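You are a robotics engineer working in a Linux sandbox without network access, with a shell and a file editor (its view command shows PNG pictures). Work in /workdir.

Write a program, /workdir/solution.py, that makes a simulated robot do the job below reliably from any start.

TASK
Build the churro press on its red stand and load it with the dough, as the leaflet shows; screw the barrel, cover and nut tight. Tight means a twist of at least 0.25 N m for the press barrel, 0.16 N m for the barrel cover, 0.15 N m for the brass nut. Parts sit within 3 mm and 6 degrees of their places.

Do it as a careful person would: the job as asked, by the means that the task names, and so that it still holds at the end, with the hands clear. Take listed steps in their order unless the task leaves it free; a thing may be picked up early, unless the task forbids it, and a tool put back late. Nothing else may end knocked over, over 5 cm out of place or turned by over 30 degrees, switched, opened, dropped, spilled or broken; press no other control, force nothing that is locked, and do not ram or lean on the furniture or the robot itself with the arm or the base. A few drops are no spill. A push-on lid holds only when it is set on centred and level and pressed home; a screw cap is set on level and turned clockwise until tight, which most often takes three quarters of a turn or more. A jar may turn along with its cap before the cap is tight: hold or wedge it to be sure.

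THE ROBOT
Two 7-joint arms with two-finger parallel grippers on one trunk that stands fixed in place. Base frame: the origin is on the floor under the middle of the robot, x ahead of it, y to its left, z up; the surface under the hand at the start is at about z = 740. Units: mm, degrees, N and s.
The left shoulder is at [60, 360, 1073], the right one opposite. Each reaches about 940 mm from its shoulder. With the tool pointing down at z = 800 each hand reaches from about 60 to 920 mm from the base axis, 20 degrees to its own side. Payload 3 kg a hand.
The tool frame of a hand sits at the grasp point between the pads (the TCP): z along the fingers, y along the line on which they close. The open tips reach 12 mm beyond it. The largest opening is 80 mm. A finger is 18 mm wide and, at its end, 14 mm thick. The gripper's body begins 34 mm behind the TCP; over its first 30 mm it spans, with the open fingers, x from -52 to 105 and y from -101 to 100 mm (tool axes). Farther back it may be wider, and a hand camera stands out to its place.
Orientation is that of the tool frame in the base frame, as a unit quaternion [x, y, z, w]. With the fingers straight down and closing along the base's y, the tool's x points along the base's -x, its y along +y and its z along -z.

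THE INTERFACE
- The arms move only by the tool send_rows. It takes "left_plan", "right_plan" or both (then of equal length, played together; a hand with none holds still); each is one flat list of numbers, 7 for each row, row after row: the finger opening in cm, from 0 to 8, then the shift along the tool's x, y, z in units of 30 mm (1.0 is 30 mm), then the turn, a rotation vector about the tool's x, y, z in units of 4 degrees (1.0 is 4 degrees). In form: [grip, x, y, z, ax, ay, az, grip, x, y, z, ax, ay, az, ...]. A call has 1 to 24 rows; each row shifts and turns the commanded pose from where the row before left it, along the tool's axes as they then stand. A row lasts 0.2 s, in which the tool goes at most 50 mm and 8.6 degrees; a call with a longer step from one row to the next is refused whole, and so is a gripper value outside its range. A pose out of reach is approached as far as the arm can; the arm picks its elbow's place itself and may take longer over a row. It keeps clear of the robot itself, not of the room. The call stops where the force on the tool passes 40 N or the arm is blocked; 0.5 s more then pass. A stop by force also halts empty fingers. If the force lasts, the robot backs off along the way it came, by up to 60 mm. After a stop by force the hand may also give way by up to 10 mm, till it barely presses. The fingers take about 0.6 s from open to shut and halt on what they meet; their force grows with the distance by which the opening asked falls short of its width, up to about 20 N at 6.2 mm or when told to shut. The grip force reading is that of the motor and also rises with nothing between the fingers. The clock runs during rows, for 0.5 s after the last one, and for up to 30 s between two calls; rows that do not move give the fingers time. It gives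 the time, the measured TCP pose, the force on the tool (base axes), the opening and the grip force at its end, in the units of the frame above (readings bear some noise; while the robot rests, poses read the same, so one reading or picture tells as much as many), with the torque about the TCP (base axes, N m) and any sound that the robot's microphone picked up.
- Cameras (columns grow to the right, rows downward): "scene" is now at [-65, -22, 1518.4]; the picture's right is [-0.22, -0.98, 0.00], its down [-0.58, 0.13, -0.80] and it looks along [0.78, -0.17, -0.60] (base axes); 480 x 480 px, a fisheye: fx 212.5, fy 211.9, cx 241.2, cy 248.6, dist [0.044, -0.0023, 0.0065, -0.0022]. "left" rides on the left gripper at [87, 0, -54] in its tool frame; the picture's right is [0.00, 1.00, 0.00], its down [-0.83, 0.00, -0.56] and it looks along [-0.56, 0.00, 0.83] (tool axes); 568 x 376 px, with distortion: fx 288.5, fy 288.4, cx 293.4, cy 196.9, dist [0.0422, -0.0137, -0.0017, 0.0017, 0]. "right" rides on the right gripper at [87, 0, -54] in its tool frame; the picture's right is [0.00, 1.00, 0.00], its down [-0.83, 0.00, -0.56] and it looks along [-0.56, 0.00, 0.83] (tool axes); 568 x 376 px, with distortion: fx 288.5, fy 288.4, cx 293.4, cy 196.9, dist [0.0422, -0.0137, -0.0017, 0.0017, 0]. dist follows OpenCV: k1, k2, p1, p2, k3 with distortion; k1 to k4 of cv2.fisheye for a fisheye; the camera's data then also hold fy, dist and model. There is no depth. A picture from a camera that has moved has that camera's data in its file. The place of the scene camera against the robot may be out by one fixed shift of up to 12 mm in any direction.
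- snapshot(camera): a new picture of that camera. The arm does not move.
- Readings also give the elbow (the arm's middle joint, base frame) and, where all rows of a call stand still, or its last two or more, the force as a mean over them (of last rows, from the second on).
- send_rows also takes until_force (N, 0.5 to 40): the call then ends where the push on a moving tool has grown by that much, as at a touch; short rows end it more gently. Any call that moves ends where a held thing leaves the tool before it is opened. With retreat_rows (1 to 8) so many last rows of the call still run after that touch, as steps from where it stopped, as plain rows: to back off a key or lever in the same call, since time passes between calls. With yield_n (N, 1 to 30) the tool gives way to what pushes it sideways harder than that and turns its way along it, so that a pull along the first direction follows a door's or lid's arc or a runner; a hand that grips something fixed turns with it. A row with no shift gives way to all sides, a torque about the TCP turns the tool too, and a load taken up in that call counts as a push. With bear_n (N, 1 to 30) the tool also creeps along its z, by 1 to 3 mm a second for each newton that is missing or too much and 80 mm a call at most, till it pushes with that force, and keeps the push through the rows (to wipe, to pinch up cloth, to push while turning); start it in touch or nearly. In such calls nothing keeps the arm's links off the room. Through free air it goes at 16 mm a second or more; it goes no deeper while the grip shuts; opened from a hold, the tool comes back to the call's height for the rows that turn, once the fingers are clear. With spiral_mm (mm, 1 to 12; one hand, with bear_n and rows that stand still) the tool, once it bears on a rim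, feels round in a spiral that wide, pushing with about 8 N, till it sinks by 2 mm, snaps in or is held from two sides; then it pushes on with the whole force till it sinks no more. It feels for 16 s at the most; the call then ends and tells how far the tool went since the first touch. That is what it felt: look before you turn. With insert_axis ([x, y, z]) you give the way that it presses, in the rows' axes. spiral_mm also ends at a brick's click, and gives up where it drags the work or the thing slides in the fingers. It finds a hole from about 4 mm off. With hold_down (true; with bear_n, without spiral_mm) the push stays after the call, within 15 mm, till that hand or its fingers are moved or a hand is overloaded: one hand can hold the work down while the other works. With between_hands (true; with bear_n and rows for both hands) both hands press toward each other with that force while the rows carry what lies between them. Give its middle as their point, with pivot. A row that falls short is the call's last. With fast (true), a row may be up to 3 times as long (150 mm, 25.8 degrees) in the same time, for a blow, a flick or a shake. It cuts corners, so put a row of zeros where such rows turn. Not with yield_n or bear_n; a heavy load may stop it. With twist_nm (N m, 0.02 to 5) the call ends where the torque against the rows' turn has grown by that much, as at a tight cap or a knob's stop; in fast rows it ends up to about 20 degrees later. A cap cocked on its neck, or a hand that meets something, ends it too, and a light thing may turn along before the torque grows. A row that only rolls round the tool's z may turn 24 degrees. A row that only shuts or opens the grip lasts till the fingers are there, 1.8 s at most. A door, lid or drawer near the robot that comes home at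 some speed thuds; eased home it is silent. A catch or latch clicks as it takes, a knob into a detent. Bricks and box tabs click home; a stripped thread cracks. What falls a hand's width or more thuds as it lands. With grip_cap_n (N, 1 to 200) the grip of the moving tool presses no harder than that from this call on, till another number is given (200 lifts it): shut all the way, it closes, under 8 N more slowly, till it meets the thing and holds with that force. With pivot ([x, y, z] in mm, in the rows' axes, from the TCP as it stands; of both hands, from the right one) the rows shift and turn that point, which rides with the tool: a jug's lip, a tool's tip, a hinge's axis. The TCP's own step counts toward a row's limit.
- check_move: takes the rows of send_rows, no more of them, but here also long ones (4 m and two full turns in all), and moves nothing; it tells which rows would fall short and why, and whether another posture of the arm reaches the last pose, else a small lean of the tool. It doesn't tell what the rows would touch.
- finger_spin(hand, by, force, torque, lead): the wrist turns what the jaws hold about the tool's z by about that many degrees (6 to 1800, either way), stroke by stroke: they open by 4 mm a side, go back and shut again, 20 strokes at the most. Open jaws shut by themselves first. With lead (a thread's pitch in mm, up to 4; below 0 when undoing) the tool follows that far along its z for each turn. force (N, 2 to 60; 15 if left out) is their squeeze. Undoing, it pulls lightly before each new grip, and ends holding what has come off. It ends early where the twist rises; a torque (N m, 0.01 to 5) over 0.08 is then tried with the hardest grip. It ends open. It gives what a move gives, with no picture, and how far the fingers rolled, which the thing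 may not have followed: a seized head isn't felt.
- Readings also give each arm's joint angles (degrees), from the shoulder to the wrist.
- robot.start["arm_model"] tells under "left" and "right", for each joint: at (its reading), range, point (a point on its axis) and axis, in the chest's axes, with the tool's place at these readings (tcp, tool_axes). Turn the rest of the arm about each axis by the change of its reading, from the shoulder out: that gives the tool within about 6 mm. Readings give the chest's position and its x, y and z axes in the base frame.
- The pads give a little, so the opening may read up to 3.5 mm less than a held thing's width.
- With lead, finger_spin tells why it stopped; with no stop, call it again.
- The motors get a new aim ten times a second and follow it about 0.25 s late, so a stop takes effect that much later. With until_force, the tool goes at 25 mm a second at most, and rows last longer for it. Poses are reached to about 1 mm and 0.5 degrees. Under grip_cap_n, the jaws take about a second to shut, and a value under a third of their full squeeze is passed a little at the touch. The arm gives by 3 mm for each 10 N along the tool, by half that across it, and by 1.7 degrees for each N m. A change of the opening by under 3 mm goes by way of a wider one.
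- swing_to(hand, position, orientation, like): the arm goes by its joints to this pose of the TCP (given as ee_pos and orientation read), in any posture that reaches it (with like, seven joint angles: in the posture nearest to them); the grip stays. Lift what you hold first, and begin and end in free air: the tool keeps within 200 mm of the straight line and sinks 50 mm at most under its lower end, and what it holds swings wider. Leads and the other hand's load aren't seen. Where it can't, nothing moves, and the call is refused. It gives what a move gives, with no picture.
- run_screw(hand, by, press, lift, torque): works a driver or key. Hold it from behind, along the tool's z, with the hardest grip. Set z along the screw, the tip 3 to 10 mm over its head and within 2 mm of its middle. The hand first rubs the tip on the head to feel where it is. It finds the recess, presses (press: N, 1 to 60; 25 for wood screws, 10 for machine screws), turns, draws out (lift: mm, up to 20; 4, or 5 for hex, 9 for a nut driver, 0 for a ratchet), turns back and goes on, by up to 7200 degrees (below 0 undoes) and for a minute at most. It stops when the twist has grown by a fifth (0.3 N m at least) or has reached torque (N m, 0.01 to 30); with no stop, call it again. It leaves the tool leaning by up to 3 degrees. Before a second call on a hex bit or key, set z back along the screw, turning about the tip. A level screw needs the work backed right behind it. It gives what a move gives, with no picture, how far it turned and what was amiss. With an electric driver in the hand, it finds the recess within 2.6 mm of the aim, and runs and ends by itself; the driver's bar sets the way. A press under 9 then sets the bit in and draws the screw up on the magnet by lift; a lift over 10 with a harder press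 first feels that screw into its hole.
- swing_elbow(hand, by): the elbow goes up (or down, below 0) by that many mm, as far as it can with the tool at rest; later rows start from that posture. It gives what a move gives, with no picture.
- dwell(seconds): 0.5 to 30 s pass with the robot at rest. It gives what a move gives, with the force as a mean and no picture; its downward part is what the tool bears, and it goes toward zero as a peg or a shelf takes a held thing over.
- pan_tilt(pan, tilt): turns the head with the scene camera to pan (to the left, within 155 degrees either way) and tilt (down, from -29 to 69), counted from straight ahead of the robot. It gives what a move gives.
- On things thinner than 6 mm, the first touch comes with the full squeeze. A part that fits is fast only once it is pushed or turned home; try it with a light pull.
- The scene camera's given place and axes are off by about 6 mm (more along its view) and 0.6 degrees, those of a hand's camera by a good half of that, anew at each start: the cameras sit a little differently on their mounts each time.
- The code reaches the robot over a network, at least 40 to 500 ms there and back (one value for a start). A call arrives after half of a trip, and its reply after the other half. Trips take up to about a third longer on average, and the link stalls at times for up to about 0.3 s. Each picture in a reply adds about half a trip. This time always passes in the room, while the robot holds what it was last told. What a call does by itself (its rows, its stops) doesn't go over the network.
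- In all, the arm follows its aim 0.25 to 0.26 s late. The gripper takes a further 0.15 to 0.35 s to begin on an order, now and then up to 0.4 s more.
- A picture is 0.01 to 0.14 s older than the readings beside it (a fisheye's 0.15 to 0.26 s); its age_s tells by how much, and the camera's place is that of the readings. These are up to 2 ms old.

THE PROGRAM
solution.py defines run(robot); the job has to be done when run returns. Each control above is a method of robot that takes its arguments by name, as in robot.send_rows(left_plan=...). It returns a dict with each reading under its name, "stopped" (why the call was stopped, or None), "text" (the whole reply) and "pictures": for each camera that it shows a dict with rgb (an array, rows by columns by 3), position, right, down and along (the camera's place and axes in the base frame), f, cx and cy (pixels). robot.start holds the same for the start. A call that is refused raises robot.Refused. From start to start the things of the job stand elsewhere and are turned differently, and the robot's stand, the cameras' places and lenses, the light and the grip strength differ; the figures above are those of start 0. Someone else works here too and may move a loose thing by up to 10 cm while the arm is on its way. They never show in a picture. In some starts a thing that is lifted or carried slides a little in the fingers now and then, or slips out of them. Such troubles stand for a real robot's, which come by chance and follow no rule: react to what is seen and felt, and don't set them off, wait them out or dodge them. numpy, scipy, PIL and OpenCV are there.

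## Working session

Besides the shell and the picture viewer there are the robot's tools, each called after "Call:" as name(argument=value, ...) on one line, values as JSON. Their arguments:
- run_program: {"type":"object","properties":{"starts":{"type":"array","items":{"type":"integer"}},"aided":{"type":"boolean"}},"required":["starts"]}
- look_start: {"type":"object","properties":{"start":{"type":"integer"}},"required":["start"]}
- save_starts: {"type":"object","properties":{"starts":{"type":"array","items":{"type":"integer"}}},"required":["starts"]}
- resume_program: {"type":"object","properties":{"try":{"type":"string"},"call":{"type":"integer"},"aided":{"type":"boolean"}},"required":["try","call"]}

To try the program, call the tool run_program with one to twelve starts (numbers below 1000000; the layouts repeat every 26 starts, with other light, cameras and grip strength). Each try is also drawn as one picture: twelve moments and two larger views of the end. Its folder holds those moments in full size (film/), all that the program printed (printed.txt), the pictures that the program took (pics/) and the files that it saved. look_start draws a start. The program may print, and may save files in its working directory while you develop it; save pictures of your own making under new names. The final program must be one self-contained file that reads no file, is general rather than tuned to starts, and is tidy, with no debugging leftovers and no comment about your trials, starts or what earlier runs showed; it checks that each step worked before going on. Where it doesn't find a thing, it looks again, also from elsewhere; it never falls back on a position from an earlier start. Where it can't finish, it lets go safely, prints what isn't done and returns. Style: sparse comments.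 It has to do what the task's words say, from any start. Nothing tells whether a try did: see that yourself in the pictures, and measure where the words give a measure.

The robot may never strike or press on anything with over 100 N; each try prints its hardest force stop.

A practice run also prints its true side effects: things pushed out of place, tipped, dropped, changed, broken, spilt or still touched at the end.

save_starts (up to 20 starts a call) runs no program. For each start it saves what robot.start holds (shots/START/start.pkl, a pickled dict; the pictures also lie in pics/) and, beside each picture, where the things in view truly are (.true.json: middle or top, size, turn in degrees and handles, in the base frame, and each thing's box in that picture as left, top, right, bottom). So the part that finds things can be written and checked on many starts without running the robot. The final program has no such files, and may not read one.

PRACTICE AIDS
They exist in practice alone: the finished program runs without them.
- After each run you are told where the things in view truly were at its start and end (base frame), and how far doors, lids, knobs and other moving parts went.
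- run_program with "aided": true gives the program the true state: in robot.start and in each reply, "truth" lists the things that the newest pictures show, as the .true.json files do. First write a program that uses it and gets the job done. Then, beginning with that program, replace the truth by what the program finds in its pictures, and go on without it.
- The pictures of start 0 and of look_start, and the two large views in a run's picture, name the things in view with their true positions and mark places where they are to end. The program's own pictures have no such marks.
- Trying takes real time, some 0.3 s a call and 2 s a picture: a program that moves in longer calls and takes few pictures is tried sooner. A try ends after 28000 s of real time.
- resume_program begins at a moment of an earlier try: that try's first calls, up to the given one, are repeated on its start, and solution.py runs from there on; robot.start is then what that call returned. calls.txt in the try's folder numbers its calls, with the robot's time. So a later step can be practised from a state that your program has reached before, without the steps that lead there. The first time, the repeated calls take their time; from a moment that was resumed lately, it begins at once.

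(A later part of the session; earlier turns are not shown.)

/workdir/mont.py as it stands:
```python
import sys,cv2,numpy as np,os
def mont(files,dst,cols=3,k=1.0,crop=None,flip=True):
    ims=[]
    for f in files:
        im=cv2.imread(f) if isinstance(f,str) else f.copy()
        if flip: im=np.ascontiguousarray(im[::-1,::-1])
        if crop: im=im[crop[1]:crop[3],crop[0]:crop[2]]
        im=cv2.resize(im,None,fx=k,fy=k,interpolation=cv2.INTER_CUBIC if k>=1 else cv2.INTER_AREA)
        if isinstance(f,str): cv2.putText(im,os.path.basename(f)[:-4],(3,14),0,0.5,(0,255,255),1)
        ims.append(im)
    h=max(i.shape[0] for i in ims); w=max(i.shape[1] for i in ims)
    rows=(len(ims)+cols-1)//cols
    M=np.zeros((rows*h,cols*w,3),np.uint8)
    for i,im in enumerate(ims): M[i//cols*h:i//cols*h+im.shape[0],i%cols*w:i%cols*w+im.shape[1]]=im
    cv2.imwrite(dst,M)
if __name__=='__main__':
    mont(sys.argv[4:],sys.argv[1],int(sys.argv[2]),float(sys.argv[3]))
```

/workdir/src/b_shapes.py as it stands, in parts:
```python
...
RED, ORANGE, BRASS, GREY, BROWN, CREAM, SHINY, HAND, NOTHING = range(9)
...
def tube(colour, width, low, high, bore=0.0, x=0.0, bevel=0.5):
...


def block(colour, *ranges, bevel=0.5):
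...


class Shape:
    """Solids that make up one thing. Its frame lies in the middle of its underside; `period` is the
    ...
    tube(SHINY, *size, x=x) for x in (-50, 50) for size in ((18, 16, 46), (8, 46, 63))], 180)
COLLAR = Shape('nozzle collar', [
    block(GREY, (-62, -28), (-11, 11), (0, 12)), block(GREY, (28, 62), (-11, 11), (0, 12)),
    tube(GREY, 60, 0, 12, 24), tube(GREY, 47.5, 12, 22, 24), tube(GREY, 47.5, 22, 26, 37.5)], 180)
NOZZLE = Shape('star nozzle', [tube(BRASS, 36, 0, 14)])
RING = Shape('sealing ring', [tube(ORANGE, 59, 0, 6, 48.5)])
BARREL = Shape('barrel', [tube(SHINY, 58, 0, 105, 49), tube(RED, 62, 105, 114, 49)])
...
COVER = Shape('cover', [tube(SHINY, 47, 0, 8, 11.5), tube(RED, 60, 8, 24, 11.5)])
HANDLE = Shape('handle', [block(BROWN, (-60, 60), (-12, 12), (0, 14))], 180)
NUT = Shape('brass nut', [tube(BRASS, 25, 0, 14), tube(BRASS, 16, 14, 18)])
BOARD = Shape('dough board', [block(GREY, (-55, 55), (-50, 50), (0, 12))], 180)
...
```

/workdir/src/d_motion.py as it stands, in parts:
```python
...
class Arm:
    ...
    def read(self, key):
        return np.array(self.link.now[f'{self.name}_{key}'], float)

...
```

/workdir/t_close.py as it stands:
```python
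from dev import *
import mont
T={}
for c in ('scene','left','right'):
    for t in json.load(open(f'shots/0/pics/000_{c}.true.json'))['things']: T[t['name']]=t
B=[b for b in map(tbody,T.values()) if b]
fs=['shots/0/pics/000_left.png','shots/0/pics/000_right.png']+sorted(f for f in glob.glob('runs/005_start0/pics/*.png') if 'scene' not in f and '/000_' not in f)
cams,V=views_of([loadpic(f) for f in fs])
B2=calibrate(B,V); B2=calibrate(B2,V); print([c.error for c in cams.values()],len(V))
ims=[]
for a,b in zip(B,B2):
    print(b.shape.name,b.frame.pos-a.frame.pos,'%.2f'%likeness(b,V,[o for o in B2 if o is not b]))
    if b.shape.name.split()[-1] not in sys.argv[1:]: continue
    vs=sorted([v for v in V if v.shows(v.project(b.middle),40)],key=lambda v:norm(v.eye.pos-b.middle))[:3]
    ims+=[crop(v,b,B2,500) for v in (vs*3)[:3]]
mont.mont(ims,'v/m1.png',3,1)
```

View /workdir/v/m1.png

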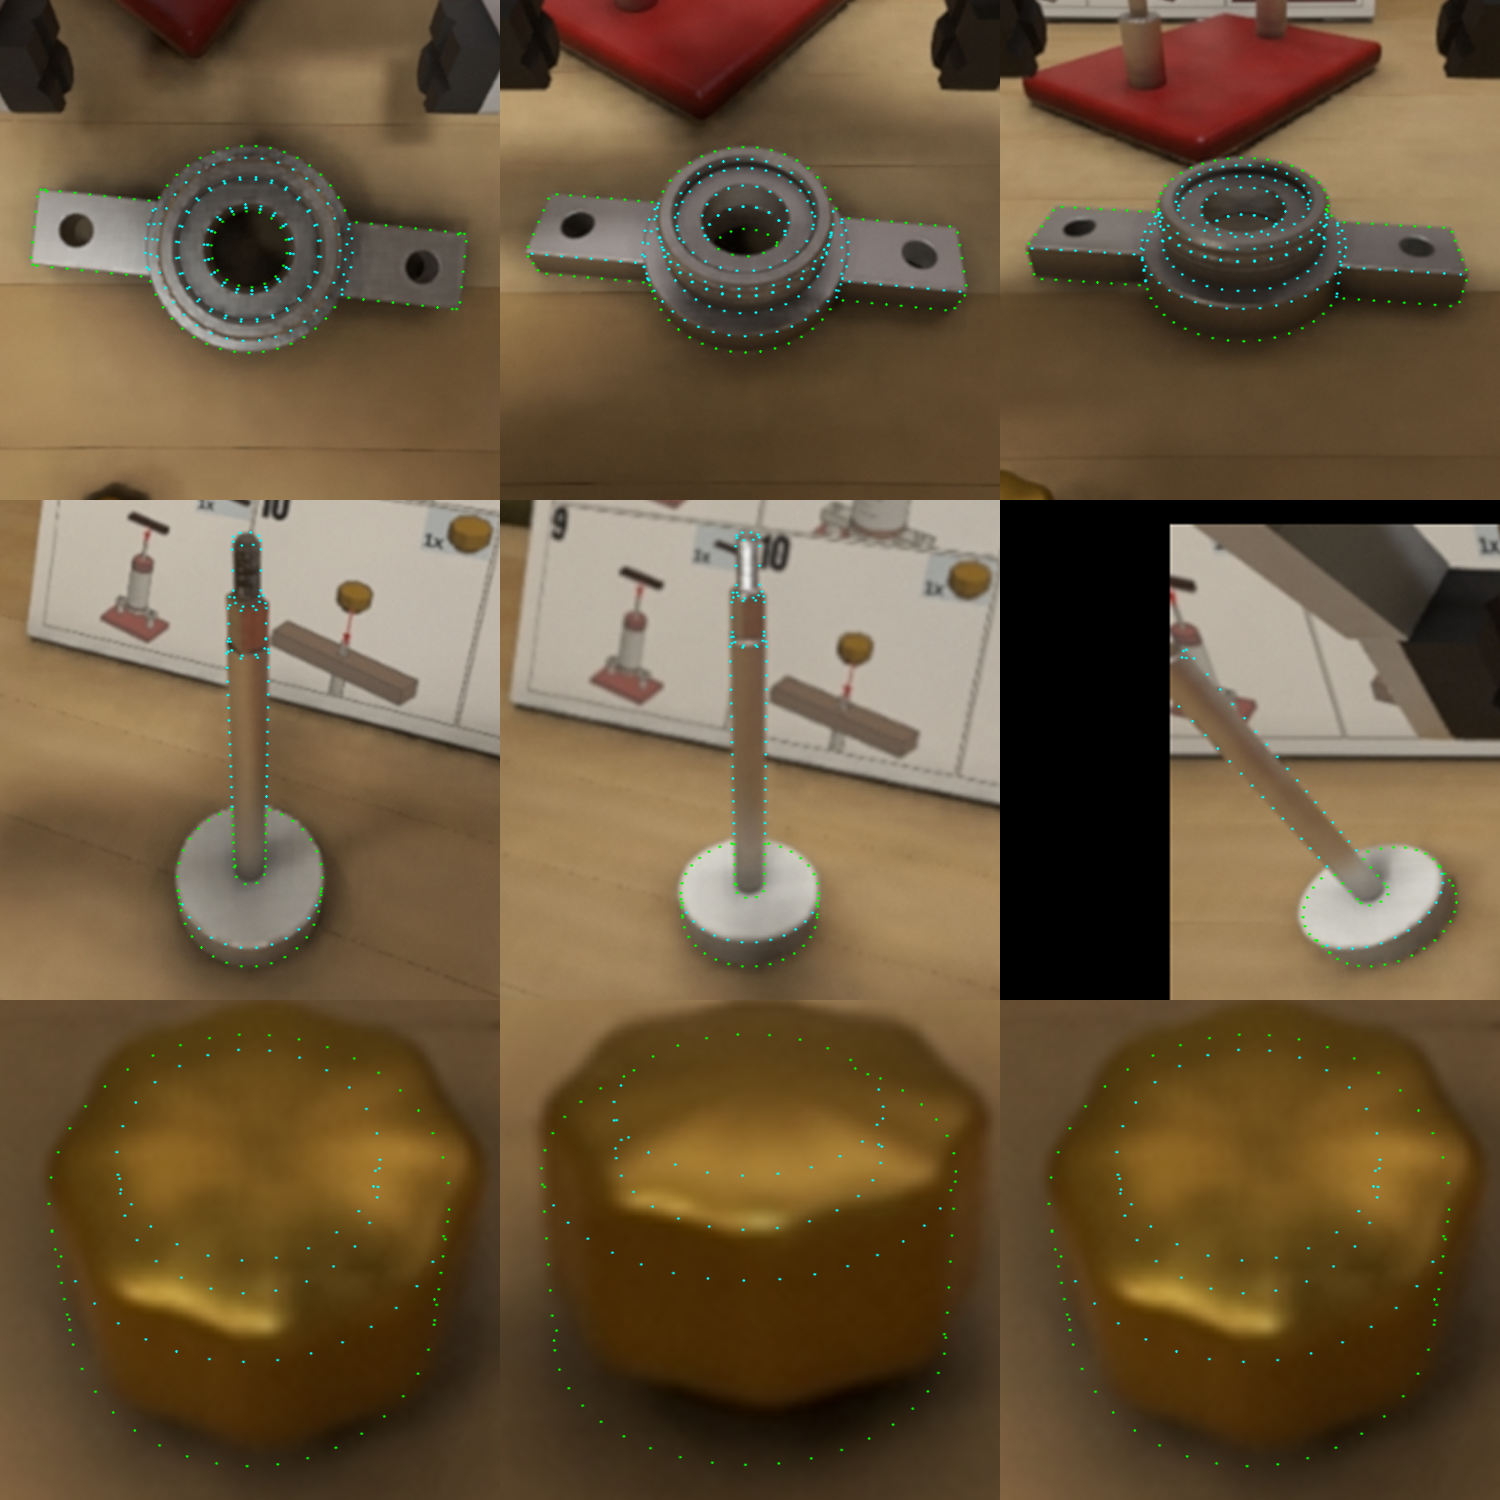

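```bash
cd /workdir && python3 - <<'E'
s=open('src/b_shapes.py').read()
old=s[s.index("COLLAR = Shape("):s.index("NOZZLE = Shape(")]
s=s.replace(old,'''COLLAR = Shape('nozzle collar', [
    block(GREY, (-62, -28), (-11, 11), (0, 12)), block(GREY, (28, 62), (-11, 11), (0, 12)),
    tube(GREY, 60, 0, 12, 46), tube(GREY, 47.5, 1, 26, 37.5), tube(GREY, 40, 0, 22, 24),
    tube(SHINY, 9.6, 11.9, 12.1, x=-50, bevel=0), tube(SHINY, 9.6, 11.9, 12.1, x=50, bevel=0)], 180)
''')
s=s.replace("[tube(BRASS, 25, 0, 14), tube(BRASS, 16, 14, 18)]","[tube(BRASS, 14, 0, 3), tube(BRASS, 25.2, 3, 18, bevel=1)]")
s=s.replace("[block(BROWN, (-60, 60), (-12, 12), (0, 14))]","[block(BROWN, (-60, 60), (-12, 12), (0, 14), bevel=1),\n                          block(BROWN, (-4.3, 4.3), (-4.3, 4.3), (13.9, 14.1), bevel=0)]")
open('src/b_shapes.py','w').write(s)
E
sed -i 's/crop(v,b,B2,500) for v in (vs\*3)\[:3\]/crop(v,b,B2,390) for v in (vs*2)[:2]/; s/m1.png.,3,1/m1.png\x27,4,1/' t_close.py; python3 t_close.py nozzle ring dough handle barrel cover nut stand | head -1
```

```text
[array([-0.6 ,  0.39, -2.48, -0.43,  0.27,  0.39]), array([-3.46,  0.35, -1.96,  0.09,  0.27,  0.05])] 24
```

View /workdir/v/m1.png

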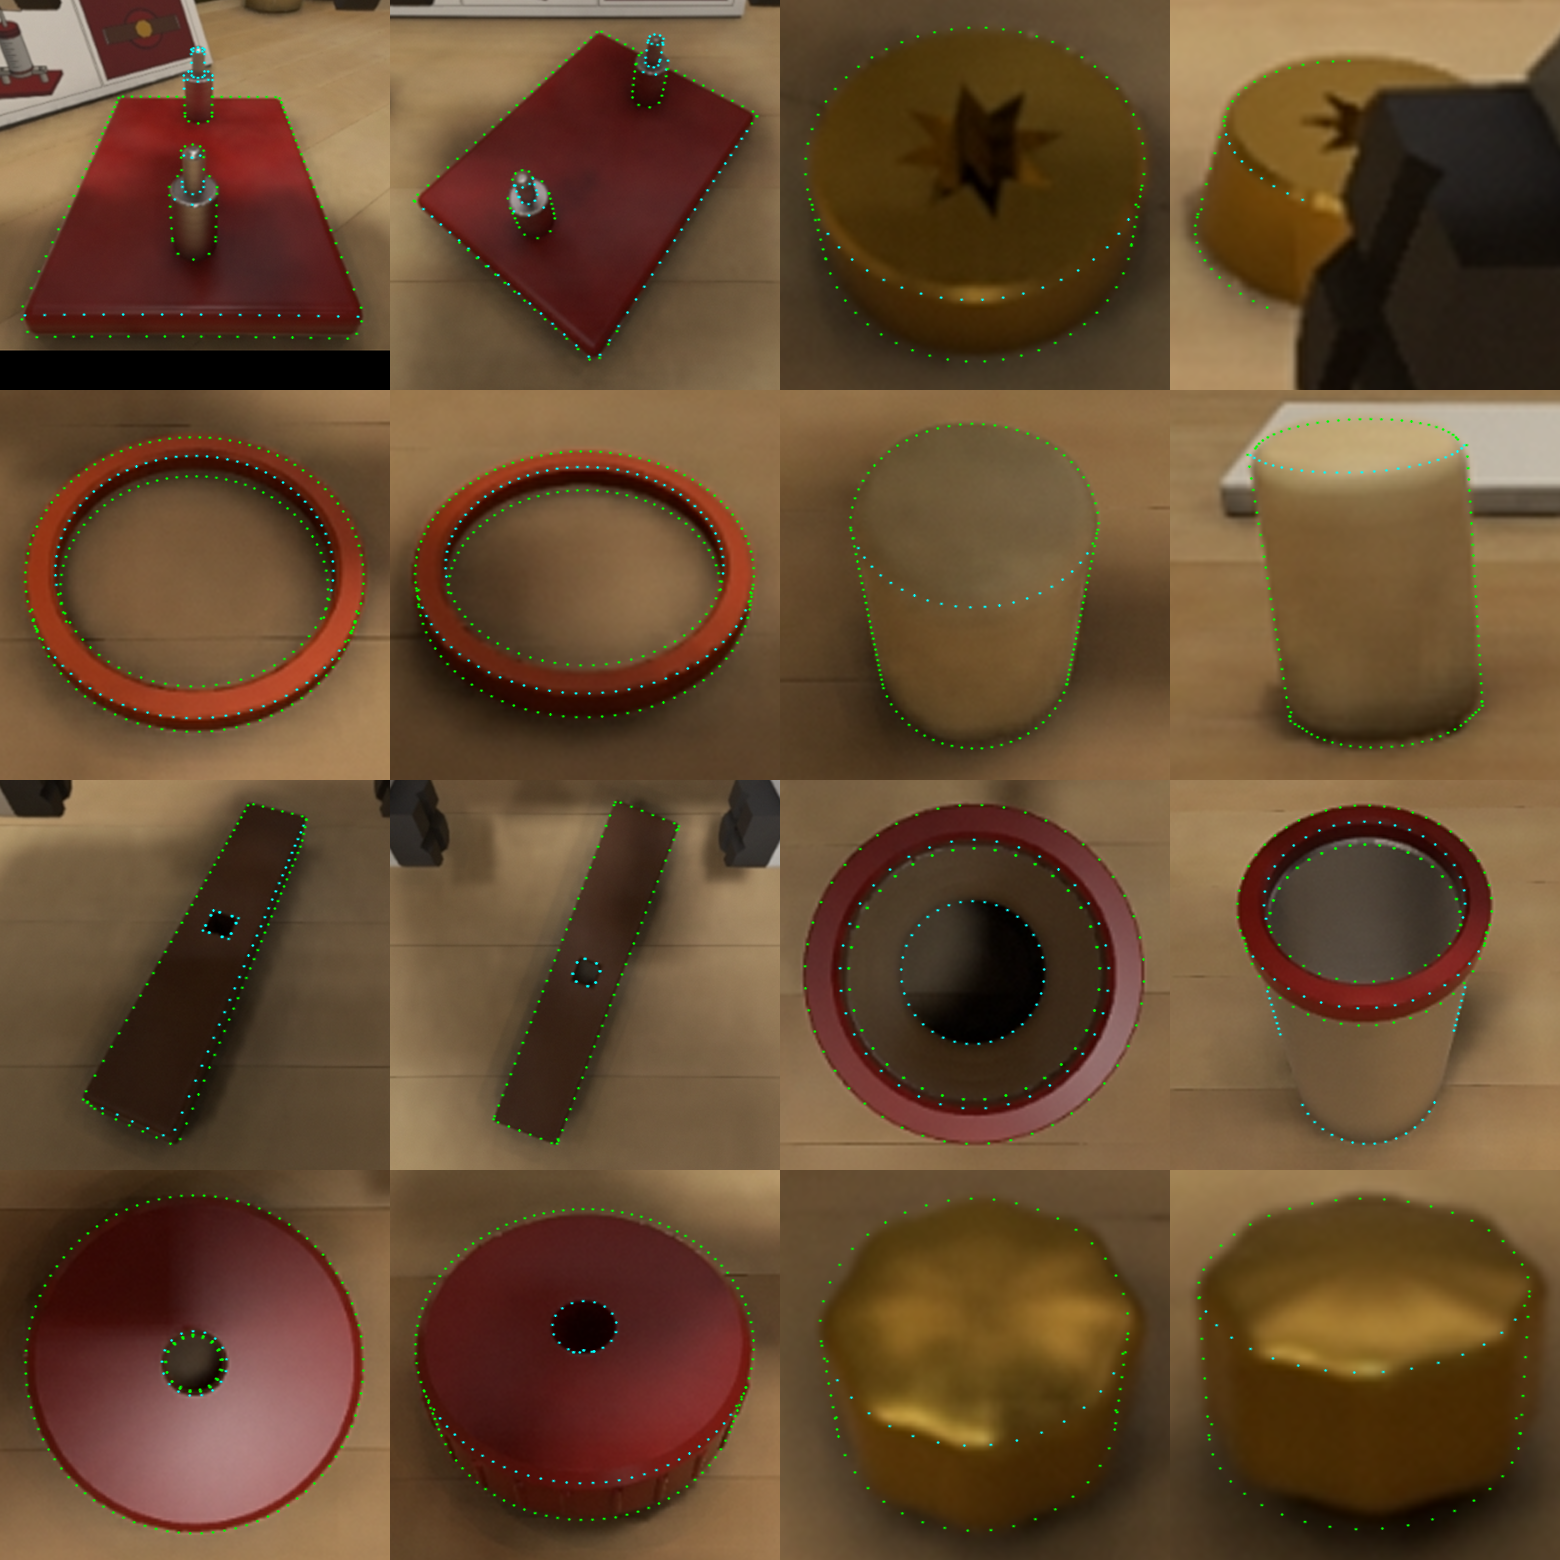

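```bash
cd /workdir && ls -la . src && cat src/a_base.py src/b_shapes.py
```

```text
.:
total 156
drwxr-xr-x  8 agent agent  4096 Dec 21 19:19 .
drwxr-xr-x 22 root  root   4096 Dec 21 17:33 ..
-rw-r--r--  1 agent agent  2142 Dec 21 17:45 camu.py
-rw-r--r--  1 agent agent  3106 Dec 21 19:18 dev.py
-rw-r--r--  1 agent agent   304 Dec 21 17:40 ex1.py
-rw-r--r--  1 agent agent  1862 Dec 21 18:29 ex10.py
-rw-r--r--  1 agent agent  3047 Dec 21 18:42 ex11.py
-rw-r--r--  1 agent agent  1129 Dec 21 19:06 ex12.py
-rw-r--r--  1 agent agent  1256 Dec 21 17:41 ex2.py
-rw-r--r--  1 agent agent  1157 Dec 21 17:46 ex3.py
-rw-r--r--  1 agent agent  1687 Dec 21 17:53 ex4.py
-rw-r--r--  1 agent agent   558 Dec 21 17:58 ex5.py
-rw-r--r--  1 agent agent  3659 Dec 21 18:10 ex6.py
-rw-r--r--  1 agent agent  1075 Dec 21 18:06 ex7.py
-rw-r--r--  1 agent agent  4758 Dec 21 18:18 ex8.py
-rw-r--r--  1 agent agent  1860 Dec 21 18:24 ex9.py
-rw-r--r--  1 agent agent  2742 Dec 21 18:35 exlib.py
-rw-r--r--  1 agent agent   708 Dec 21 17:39 layouts.py
-rw-r--r--  1 agent agent  4832 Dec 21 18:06 lib0.py
-rw-r--r--  1 agent agent   869 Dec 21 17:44 mont.py
drwxr-xr-x  2 agent agent  4096 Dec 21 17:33 pics
drwxr-xr-x 42 agent agent  4096 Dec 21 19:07 runs
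drwxr-xr-x 28 agent agent  4096 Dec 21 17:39 shots
-rw-r--r--  1 agent agent 13812 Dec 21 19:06 solution.py
drwxr-xr-x  2 agent agent  4096 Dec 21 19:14 src
drwxr-xr-x  3 agent agent  4096 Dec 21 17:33 start0
-rw-r--r--  1 agent agent  1004 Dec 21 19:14 t_cal.py
-rw-r--r--  1 agent agent   867 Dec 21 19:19 t_close.py
-rw-r--r--  1 agent agent  1917 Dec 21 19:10 t_col.py
-rw-r--r--  1 agent agent   565 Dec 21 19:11 t_col2.py
-rw-r--r--  1 agent agent   635 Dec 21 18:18 t_ik.py
-rw-r--r--  1 agent agent   637 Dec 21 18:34 t_ik2.py
-rw-r--r--  1 agent agent   372 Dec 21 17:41 up.py
drwxr-xr-x  2 agent agent  4096 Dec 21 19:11 v

src:
total 44
drwxr-xr-x 2 agent agent  4096 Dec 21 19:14 .
drwxr-xr-x 8 agent agent  4096 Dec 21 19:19 ..
-rw-r--r-- 1 agent agent  2249 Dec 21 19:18 a_base.py
-rw-r--r-- 1 agent agent  8972 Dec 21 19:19 b_shapes.py
-rw-r--r-- 1 agent agent 11276 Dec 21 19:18 c_vision.py
-rw-r--r-- 1 agent agent  7789 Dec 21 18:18 d_motion.py
"""Builds the churro press on its stand, following the ten steps of the leaflet."""
from collections import namedtuple
from functools import cached_property

import cv2
import numpy as np
from scipy import ndimage
from scipy.spatial.transform import Rotation

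TABLE = 740.0
UP = np.array([0.0, 0.0, 1.0])


class Trouble(Exception):
    """A step did not go as planned."""


def vec(*values):
    return np.hstack(values).astype(float)


def norm(v):
    return np.linalg.norm(v, axis=-1)


def unit(v):
    return v / (norm(v)[..., None] + 1e-12)


def wrap(angle, period=360.0):
    return (angle + period / 2) % period - period / 2


def turn(rotvec):
    return Rotation.from_rotvec(rotvec, degrees=True).as_matrix()


def rotvec(matrix):
    return Rotation.from_matrix(matrix).as_rotvec(degrees=True)


def about_z(angle):
    c, s = np.cos(np.radians(angle)), np.sin(np.radians(angle))
    return np.array([[c, -s, 0], [s, c, 0], [0, 0, 1]])


def about_y(angle):
    c, s = np.cos(np.radians(angle)), np.sin(np.radians(angle))
    return np.array([[c, 0, s], [0, 1, 0], [-s, 0, c]])


def bearing(v):
    return float(np.degrees(np.arctan2(v[1], v[0])))


class Frame(namedtuple('Frame', 'pos rot')):
    def points(self, local):
        return local @ self.rot.T + self.pos

    def local(self, points):
        return (points - self.pos) @ self.rot

    def then(self, other):
        return Frame(self.points(other.pos), self.rot @ other.rot)

    def inverse(self):
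        return Frame(-self.pos @ self.rot, self.rot.T)

    @property
    def yaw(self):
        return bearing(self.rot[:, 0])

    @property
    def lean(self):
        return float(np.degrees(np.arccos(np.clip(self.rot[2, 2], -1, 1))))


class Pose(namedtuple('Pose', 'pos yaw tilt', defaults=[0.0])):
    """A tool pose whose fingers close level. Yaw is not wrapped; a positive tilt raises the camera."""

    @property
    def frame(self):
        return Frame(self.pos, about_z(self.yaw) @ about_y(self.tilt + 180))

    def at(self, z):
        return self._replace(pos=vec(self.pos[:2], z))

    def raised(self, dz):
        return self.at(self.pos[2] + dz)

    def towards(self, other, t):
        return Pose(*(a + (b - a) * t for a, b in zip(self, other)))



# ---------------------------------------------------------------- the shapes of things

RED, ORANGE, BRASS, GREY, BROWN, CREAM, SHINY, HAND, NOTHING = range(9)


def segment(a, b, step):
    count = max(1, int(round(norm(b - a) / step)))
    return a + (np.arange(count)[:, None] + 0.5) / count * (b - a), np.tile((b - a) / norm(b - a), (count, 1))


def stacked(rows):
    return tuple(np.concatenate(column) for column in zip(*rows))


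class Solid(namedtuple('Solid', 'colour middle half round bore bevel')):
    """An upright box, cylinder or tube with rounded edges."""

    def distance(self, points):
        q = np.abs(points - self.middle)
        if self.round:
            radial = norm(q[..., :2])
            across = np.maximum(radial - self.half[0], self.bore - radial) if self.bore else radial - self.half[0]
            q = np.stack([across, q[..., 2] - self.half[2]], -1)
        else:
            q = q - self.half
        return norm(np.maximum(q, 0)) + np.minimum(q.max(-1), 0)

    def entry(self, eye, rays):
        """Where each ray from the eye first meets the solid, as a multiple of the ray."""
        eye = eye - self.middle
        rays = np.where(np.abs(rays) < 1e-9, 1e-9, rays).T
        ends = (-self.half - eye)[:, None] / rays, (self.half - eye)[:, None] / rays
        first, last = np.minimum(*ends).max(0), np.maximum(*ends).min(0)
        if self.round:
            flat = rays[0] ** 2 + rays[1] ** 2
            nearest = -(eye[:2] @ rays[:2]) / flat
            miss = eye[:2] @ eye[:2] / flat - nearest ** 2
            outer, inner = (np.sqrt(np.maximum(r ** 2 / flat - miss, 0)) for r in (self.half[0], self.bore))
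            first, last = np.maximum(first, nearest - outer), np.minimum(last, nearest + outer)
            first = np.where(np.abs(first - nearest) < inner, nearest + inner, first)
        return np.where((first < last) & (last > 0), first, np.inf)

    @property
    def corners(self):
        return self.half * [[1, 1, 0], [-1, 1, 0], [-1, -1, 0], [1, -1, 0]]

    def outline(self, step, radius=None):
        """Points round the cross-section, and the directions along it."""
        if not self.round:
            return stacked(segment(a, b, step) for a, b in zip(self.corners, np.roll(self.corners, -1, 0)))
        radius = radius or self.half[0]
        angle = np.linspace(0, 2 * np.pi, max(8, int(2 * np.pi * radius / step)), endpoint=False)
        cos, sin = np.cos(angle), np.sin(angle)
        return radius * np.c_[cos, sin, 0 * cos], np.c_[-sin, cos, 0 * cos]

    def rims(self, step):
        """Points on the level edges, the directions along them, and the corners that rounding takes off."""
        loops = [(*self.outline(step), 1)] + ([(*self.outline(step, self.bore), 0)] if self.bore else [])
        return stacked((points + self.middle + self.half * UP * end, along,
                        outer * self.bevel * (np.cross(along, UP) + UP * end))
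                       for points, along, outer in loops for end in (1, -1))

    def flanks(self, eye, step):
        feet, bevel = self.corners, self.bevel
        if self.round:
            toward = (eye - self.middle) * [1, 1, 0]
            reach = max(norm(toward), self.half[0])
            spread = np.degrees(np.arccos(self.half[0] / reach))
            feet, bevel = [about_z(side * spread) @ toward * self.half[0] / reach for side in (1, -1)], 0
        points, along = segment(self.middle - self.half * UP, self.middle + self.half * UP, step)
        return stacked((points + foot, along, 0 * points + bevel * np.sign(foot)) for foot in feet)

    def skin(self, step):
        rise = self.half * UP
        wall = self.outline(step)[0] + segment(-rise, rise, step)[0][:, None]
        if self.round:
            radii = segment(vec(self.bore, 0, 0), self.half * [1, 0, 0], step)[0][:, 0]
            face = np.vstack([self.outline(step, radius)[0] for radius in radii])
        else:
            x, y = (segment(-self.half * axis, self.half * axis, step)[0] for axis in np.eye(3)[:2])
            face = (x + y[:, None]).reshape(-1, 3)
        return np.vstack([wall.reshape(-1, 3), face + rise, face - rise]) + self.middle


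def tube(colour, width, low, high, bore=0.0, x=0.0, bevel=0.5):
    return Solid(colour, vec(x, 0, (low + high) / 2), vec(width, width, high - low) / 2, True, bore / 2, bevel)


def block(colour, *ranges, bevel=0.5):
    return Solid(colour, np.mean(ranges, 1), np.abs(np.diff(ranges)[:, 0]) / 2, False, 0.0, bevel)


class Shape:
    """Solids that make up one thing. Its frame lies in the middle of its underside; `period` is the
    turn after which it looks the same, 0 for a round thing."""

    def __init__(self, name, solids, period=0):
        self.name, self.solids, self.period = name, solids, period
        self.height = max(s.middle[2] + s.half[2] for s in solids)
        self.radius = max(norm(s.middle[:2]) + (s.half[0] if s.round else norm(s.half[:2])) for s in solids)
        self.size = np.hypot(self.radius, self.height / 2)
        self.step = float(np.clip(self.size / 16, 2, 12))

    @cached_property
    def rims(self):
        return stacked(s.rims(self.step) for s in self.solids)

    @cached_property
    def skin(self):
        skin = np.vstack([s.skin(self.step * 1.6) for s in self.solids])
        return skin[self.distance(skin) > -0.1]

    @cached_property
    def cloud(self):
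        return np.vstack([self.skin, self.rims[0][::2]])

    def distance(self, points):
        return np.min([s.distance(points) for s in self.solids], 0)


class Body(namedtuple('Body', 'shape frame')):
    @property
    def middle(self):
        return self.frame.points(UP * self.shape.height / 2)

    @property
    def cloud(self):
        return self.frame.points(self.shape.cloud)

    def moved(self, motion):
        return Body(self.shape, motion.then(self.frame))

    def distance(self, points):
        return self.shape.distance(self.frame.local(points))

    def edges(self, eye):
        flanks = [s.flanks(self.frame.local(eye), self.shape.step) for s in self.shape.solids]
        points, along, corners = stacked([self.shape.rims] + flanks)
        return self.frame.points(points), along @ self.frame.rot.T, corners @ self.frame.rot.T


def cast(bodies, eye, rays):
    """For each ray, how far it gets, the body that it meets and the colour there."""
    depth, owner, colour = np.full(len(rays), np.inf), np.full(len(rays), -1), np.full(len(rays), NOTHING)
    units = rays / norm(rays)[:, None]
    for number, body in enumerate(bodies):
        offset = body.middle - eye
        near = np.flatnonzero(offset @ offset - (units @ offset) ** 2 < body.shape.size ** 2)
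        for solid in body.shape.solids if len(near) else []:
            entry = solid.entry(body.frame.local(eye), rays[near] @ body.frame.rot)
            first = entry < depth[near]
            depth[near[first]], owner[near[first]], colour[near[first]] = entry[first], number, solid.colour
    return depth, owner, colour


STAND = Shape('stand', [block(RED, (-80, 80), (-60, 60), (0, 16), bevel=3)] + [
    tube(SHINY, *size, x=x) for x in (-50, 50) for size in ((18, 16, 46), (8, 46, 63))], 180)
COLLAR = Shape('nozzle collar', [
    block(GREY, (-62, -28), (-11, 11), (0, 12)), block(GREY, (28, 62), (-11, 11), (0, 12)),
    tube(GREY, 60, 0, 12, 46), tube(GREY, 47.5, 1, 26, 37.5), tube(GREY, 40, 0, 22, 24),
    tube(SHINY, 9.6, 11.9, 12.1, x=-50, bevel=0), tube(SHINY, 9.6, 11.9, 12.1, x=50, bevel=0)], 180)
NOZZLE = Shape('star nozzle', [tube(BRASS, 36, 0, 14)])
RING = Shape('sealing ring', [tube(ORANGE, 59, 0, 6, 48.5)])
BARREL = Shape('barrel', [tube(SHINY, 58, 0, 105, 49), tube(RED, 62, 105, 114, 49)])
DOUGH = Shape('dough', [tube(CREAM, 43, 0, 58, bevel=4)])
PLUNGER = Shape('plunger', [tube(GREY, 47, 0, 12), tube(SHINY, 10, 12, 107), tube(SHINY, 8.5, 107, 120),
                            tube(SHINY, 6, 120, 135.5)])
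COVER = Shape('cover', [tube(SHINY, 47, 0, 8, 11.5), tube(RED, 60, 8, 24, 11.5)])
HANDLE = Shape('handle', [block(BROWN, (-60, 60), (-12, 12), (0, 14), bevel=1),
                          block(BROWN, (-4.3, 4.3), (-4.3, 4.3), (13.9, 14.1), bevel=0)], 180)
NUT = Shape('brass nut', [tube(BRASS, 14, 0, 3), tube(BRASS, 25.2, 3, 18, bevel=1)])
BOARD = Shape('dough board', [block(GREY, (-55, 55), (-50, 50), (0, 12))], 180)
LEAFLET = Shape('leaflet', [block(GREY, (-1, 1), (-210, 210), (0, 297))], 360)


def fingers(opening):
    ranges = [((-9.5, 9.5), (0, 17), (-9, 12)), ((-10, 10), (1, 23), (-21, -9)), ((-11, 11), (1, 29), (-34, -21))]
    return [block(HAND, x, side * (opening / 2 + np.array(y)), z) for x, y, z in ranges for side in (1, -1)]


PALM = [block(HAND, (-21, 21), (-104, 104), (-52, -34)), block(HAND, (-33, 33), (-104, 104), (-105, -52)),
        block(HAND, (-53, -30), (-20, 20), (-85, -44)), block(HAND, (30, 80), (-18, 18), (-102, -70)),
        block(HAND, (76, 113), (-24, 24), (-86, -48)), tube(HAND, 100, -270, -105)]
```

```bash
cd /workdir && cat src/c_vision.py
```

```text
# ---------------------------------------------------------------- seeing

def ramp(value, low, high):
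    return np.clip((value - low) / (high - low), 0, 1)


def sample(image, pixels):
    pixels = pixels.astype(np.float32)
    return cv2.remap(image, pixels[..., 0], pixels[..., 1], cv2.INTER_LINEAR, borderMode=cv2.BORDER_REPLICATE)


def twist(pivot, motion):
    """The rigid motion by three shifts and three turns along the axes of the pivot frame."""
    return pivot.then(Frame(motion[:3], turn(motion[3:]))).then(pivot.inverse())


class Camera:
    """What has been learnt about a hand camera: the table's colour in it, and how it sits on its mount."""

    def __init__(self):
        self.table = None
        self.error = np.zeros(6)


class View:
    def __init__(self, camera, picture, tool, opening):
        self.camera, self.tool = camera, tool
        axes = np.array([picture[key] for key in ('right', 'down', 'along')], float).T
        self.nominal = Frame(np.array(picture['position'], float), Rotation.from_matrix(axes).as_matrix())
        self.focal, self.centre = vec(picture['f'], picture['fy']), vec(picture['cx'], picture['cy'])
        self.dist = np.array(picture['dist'], float)
        self.hand = Body(Shape('hand', fingers(opening)), tool)
        self.rgb = cv2.GaussianBlur(np.float32(picture['rgb']), (0, 0), 0.7)
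        self.limits = np.array(self.rgb.shape[1::-1]) - 1
        if camera.table is None:
            camera.table = np.median(self.tones()[40:260, 150:420], (0, 1))

    def tones(self):
        red, green, blue = np.log(self.rgb + 6).transpose(2, 0, 1)
        return np.dstack([red - green, green - blue, (red + green) / 2])

    @cached_property
    def tints(self):
        """For each colour, how much every pixel looks like it, judged against the table."""
        red, warm, light = (self.tones() - self.camera.table).transpose(2, 0, 1)
        yellow = warm - 1.3 * red
        return {RED: ramp(-yellow, 0.25, 0.75) * ramp(red - warm, 0.25, 0.5),
                ORANGE: ramp(red, 0.08, 0.4) * ramp(warm, -0.15, -0.03) * ramp(light, -1.2, -0.8),
                BRASS: ramp(yellow, 0.15, 0.5),
                GREY: ramp(-red, 0.03, 0.13) * ramp(-warm, 0.05, 0.2),
                BROWN: ramp(-yellow, 0.03, 0.17) * ramp(-red, -0.62, -0.45) * ramp(-light, 0.1, 0.35),
                CREAM: ramp(cv2.GaussianBlur(yellow, (0, 0), 0.8), 0.03, 0.1) * ramp(-yellow, -0.35, -0.25)}

    @property
    def eye(self):
        return self.nominal.then(Frame(self.camera.error[:3], turn(self.camera.error[3:])))

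    def project(self, points):
        local = self.eye.local(points)
        x, y = np.moveaxis(local[..., :2] / np.maximum(local[..., 2:], 1), -1, 0)
        k1, k2, p1, p2, k3 = self.dist
        r2 = np.minimum(x * x + y * y, 2.0)
        gain = 1 + r2 * (k1 + r2 * (k2 + r2 * k3)) + 2 * (p1 * y + p2 * x).clip(-0.02, 0.02)
        return np.stack([x * gain + p2 * r2, y * gain + p1 * r2], -1) * self.focal + self.centre

    def shows(self, pixels, margin=3):
        return ((pixels > margin) & (pixels < self.limits - margin)).all(-1)

    def contour(self, bodies, others):
        """The visible edge points of the bodies, their normals in the picture, and the colours
        on both sides. Where only one side is on the bodies, the normal points off them."""
        eye = self.eye.pos
        points, along, corners = stacked(body.edges(eye) for body in bodies)
        across = np.cross(points - eye, along)
        keep = self.shows(self.project(points)) & (norm(across) > 0.3 * norm(points - eye))
        points, along, corners, across = points[keep], along[keep], corners[keep], unit(across[keep])
        rays = points - eye
        aside = across * np.maximum(0.5, norm(rays) / 500)[:, None]
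        casts = cast([*bodies, *others, self.hand], eye, np.vstack([rays - aside, rays + aside]))
        depth, owner, colour = (values.reshape(2, -1) for values in casts)
        own = (owner >= 0) & (owner < len(bodies))
        gap = (1 - depth) * norm(rays)
        keep = (gap.min(0) < 1) & (own | (gap < 0)).all(0) & (own & (np.abs(gap) < 12)).any(0)
        keep &= (colour != HAND).all(0)
        flip = np.where(own[0] == own[1], colour[0] > colour[1], own[1])
        across[flip], colour[:, flip] = -across[flip], colour[::-1, flip]
        proud = (corners * across).sum(1)
        points = points - across * (np.sign(proud) * np.maximum(np.abs(proud) - norm(corners) / 2 ** 0.5, 0))[:, None]
        points, along, across, colour = points[keep], along[keep], across[keep], colour[:, keep]
        pixels = self.project(points)
        normals = (self.project(points + 0.1 * along) - pixels) @ [[0, 1], [-1, 0]]
        normals *= np.sign((normals * (self.project(points + 0.1 * across) - pixels)).sum(1))[:, None]
        return Contour(points, pixels, unit(normals), *colour)

    def colour_steps(self, contour, reach):
        """For edges between two colours, how strongly the colour falls off at offsets along the normal."""
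        offsets = np.arange(-reach - 2, reach + 2.1, 0.5)
        steps = np.zeros((len(contour.points), len(offsets) - 8))
        for colour, tint in self.tints.items():
            rows = (contour.inner == colour) & (contour.outer != colour)
            if rows.any():
                profile = sample(tint, contour.pixels[rows, None] + contour.normals[rows, None] * offsets[:, None])
                steps[rows] = (profile[:, :-8] - profile[:, 8:] + profile[:, 2:-6] - profile[:, 6:-2]) / 2
        return offsets[4:-4], steps

    def light_steps(self, contour, reach):
        offsets = np.arange(-reach - 1, reach + 1.1, 0.5)
        profile = sample(self.rgb, contour.pixels[:, None] + contour.normals[:, None] * offsets[:, None])
        change = norm(profile[:, :-4] - profile[:, 4:]) / (norm(profile.mean(1))[:, None] + 30)
        return offsets[2:-2], change * 4

    def edge_offsets(self, contour, reach, fine):
        """How far each edge lies from where it should be, in pixels, and how far that can be trusted."""
        offsets, steps = (self.light_steps if fine else self.colour_steps)(contour, reach + 0.5)
        before, middle, after = steps[:, :-2], steps[:, 1:-1], steps[:, 2:]
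        peaks = np.where((middle >= before) & (middle > after), middle, 0)
        best = np.arange(len(steps)), (peaks * (1 - 0.6 * np.abs(offsets[1:-1]) / reach)).argmax(1)
        bend = np.minimum(before[best] + after[best] - 2 * middle[best], -1e-6)
        return offsets[1:-1][best[1]] + (before[best] - after[best]) / bend / 4, ramp(peaks[best], 0.15, 0.6)

    def slopes(self, contour, pivot):
        """How each edge moves along its normal as the points are shifted and turned in the pivot frame."""
        moved = self.project(contour.points + 0.1 * pivot.rot.T[:, None])
        shift = ((moved - contour.pixels) * contour.normals).sum(-1).T / 0.1
        return np.hstack([shift, np.radians(np.cross(pivot.local(contour.points), shift))])

    def evidence(self, body, others):
        """The sums and counts of outline points that show an edge, and of skin points with the right colour."""
        contour = self.contour([body], others)
        outline = (contour.inner < SHINY) & (contour.inner != contour.outer)
        edges = self.colour_steps(contour, 1.5)[1].max(1)[outline] if outline.any() else []
        points = body.frame.points(body.shape.skin)
        pixels, rays = self.project(points), points - self.eye.pos
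        depth, owner, colour = cast([body, *others, self.hand], self.eye.pos, rays)
        seen = self.shows(pixels) & (owner == 0) & ((1 - depth) * norm(rays) < 0.5)
        skin = [sample(tint, pixels[None, seen & (colour == key)])[0] for key, tint in self.tints.items()
                if (seen & (colour == key)).any()]
        skin = np.concatenate(skin) if skin else []
        return vec(np.sum(ramp(np.array(edges), 0.1, 0.5)), len(edges), np.sum(ramp(np.array(skin), 0.1, 0.6)), len(skin))


Contour = namedtuple('Contour', 'points pixels normals inner outer')
ROUGH = (14, 9, 6, 4)
FINE = (3, 2.5, 2, 2)
ON_TABLE = vec(50, 50, 0.01, 0.01, 0.01, 50)


def measure(view, bodies, others, reach, fine):
    contour = view.contour(bodies, others)
    if not len(contour.points):
        return contour, np.zeros(0), np.zeros(0)
    return contour, *view.edge_offsets(contour, reach, fine)


def robust_step(slopes, offsets, trust, scale, drift, leeway):
    """A least-squares step that discounts stray edges and is held back by the leeway."""
    step = np.zeros(len(drift))
    for widen in (3, 2, 1.4, 1):
        weights = trust / (1 + ((offsets - slopes @ step) / (scale * widen)) ** 2) ** 2 / 4
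        step = np.linalg.solve(slopes.T * weights @ slopes + np.diag(leeway ** -2.0),
                               slopes.T @ (weights * offsets) - drift / leeway ** 2)
    return step


def fit(bodies, views, others, leeway, rough=ROUGH, fine=FINE, pivot=None):
    """The rigid motion that lays the bodies' edges on those in the pictures."""
    pivot = pivot or Frame(bodies[0].middle, np.eye(3))
    drift, motion = np.zeros(6), Frame(np.zeros(3), np.eye(3))
    for reach, sharp in [(r, False) for r in rough] + [(r, True) for r in fine]:
        here = Frame(motion.points(pivot.pos), pivot.rot)
        rows = []
        for view in views:
            contour, offsets, trust = measure(view, [b.moved(motion) for b in bodies], others, reach, sharp)
            rows.append((view.slopes(contour, here), offsets, trust))
        step = robust_step(*stacked(rows), reach / 2.5, drift, leeway)
        drift, motion = drift + step, twist(here, step).then(motion)
    return motion


def likeness(body, views, others):
    """How well the pictures bear the body out, from 0 to 1."""
    edges, outline, matches, skin = sum(view.evidence(body, others) for view in views)
    return edges / (outline + 8) * np.sqrt(matches / (skin + 3))


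def calibrate(bodies, views):
    """Finds how the cameras sit on their mounts from bodies that they saw from several sides."""
    cameras = list({id(view.camera): view.camera for view in views}.values())
    leeway = vec(*[[3, 3, 4, 0.5, 0.5, 0.5]] * len(cameras), *[ON_TABLE] * len(bodies))
    for reach, sharp in [(6, False), (4, False), (3, True), (2, True), (2, True)]:
        rows = []
        for number, body in enumerate(bodies):
            for view in views:
                contour, offsets, trust = measure(view, [body], [b for b in bodies if b is not body], reach, sharp)
                slopes = np.zeros((len(offsets), len(cameras) + len(bodies), 6))
                slopes[:, cameras.index(view.camera)] = -view.slopes(contour, view.eye)
                slopes[:, len(cameras) + number] = view.slopes(contour, Frame(body.middle, np.eye(3)))
                rows.append((slopes.reshape(len(offsets), len(leeway)), offsets, trust))
        drift = vec(*[camera.error for camera in cameras], np.zeros(6 * len(bodies)))
        steps = robust_step(*stacked(rows), reach / 2.5, drift, leeway).reshape(-1, 6)
        for camera, step in zip(cameras, steps):
            camera.error = camera.error + step
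        bodies = [b.moved(twist(Frame(b.middle, np.eye(3)), step)) for b, step in zip(bodies, steps[len(cameras):])]
    return bodies
```

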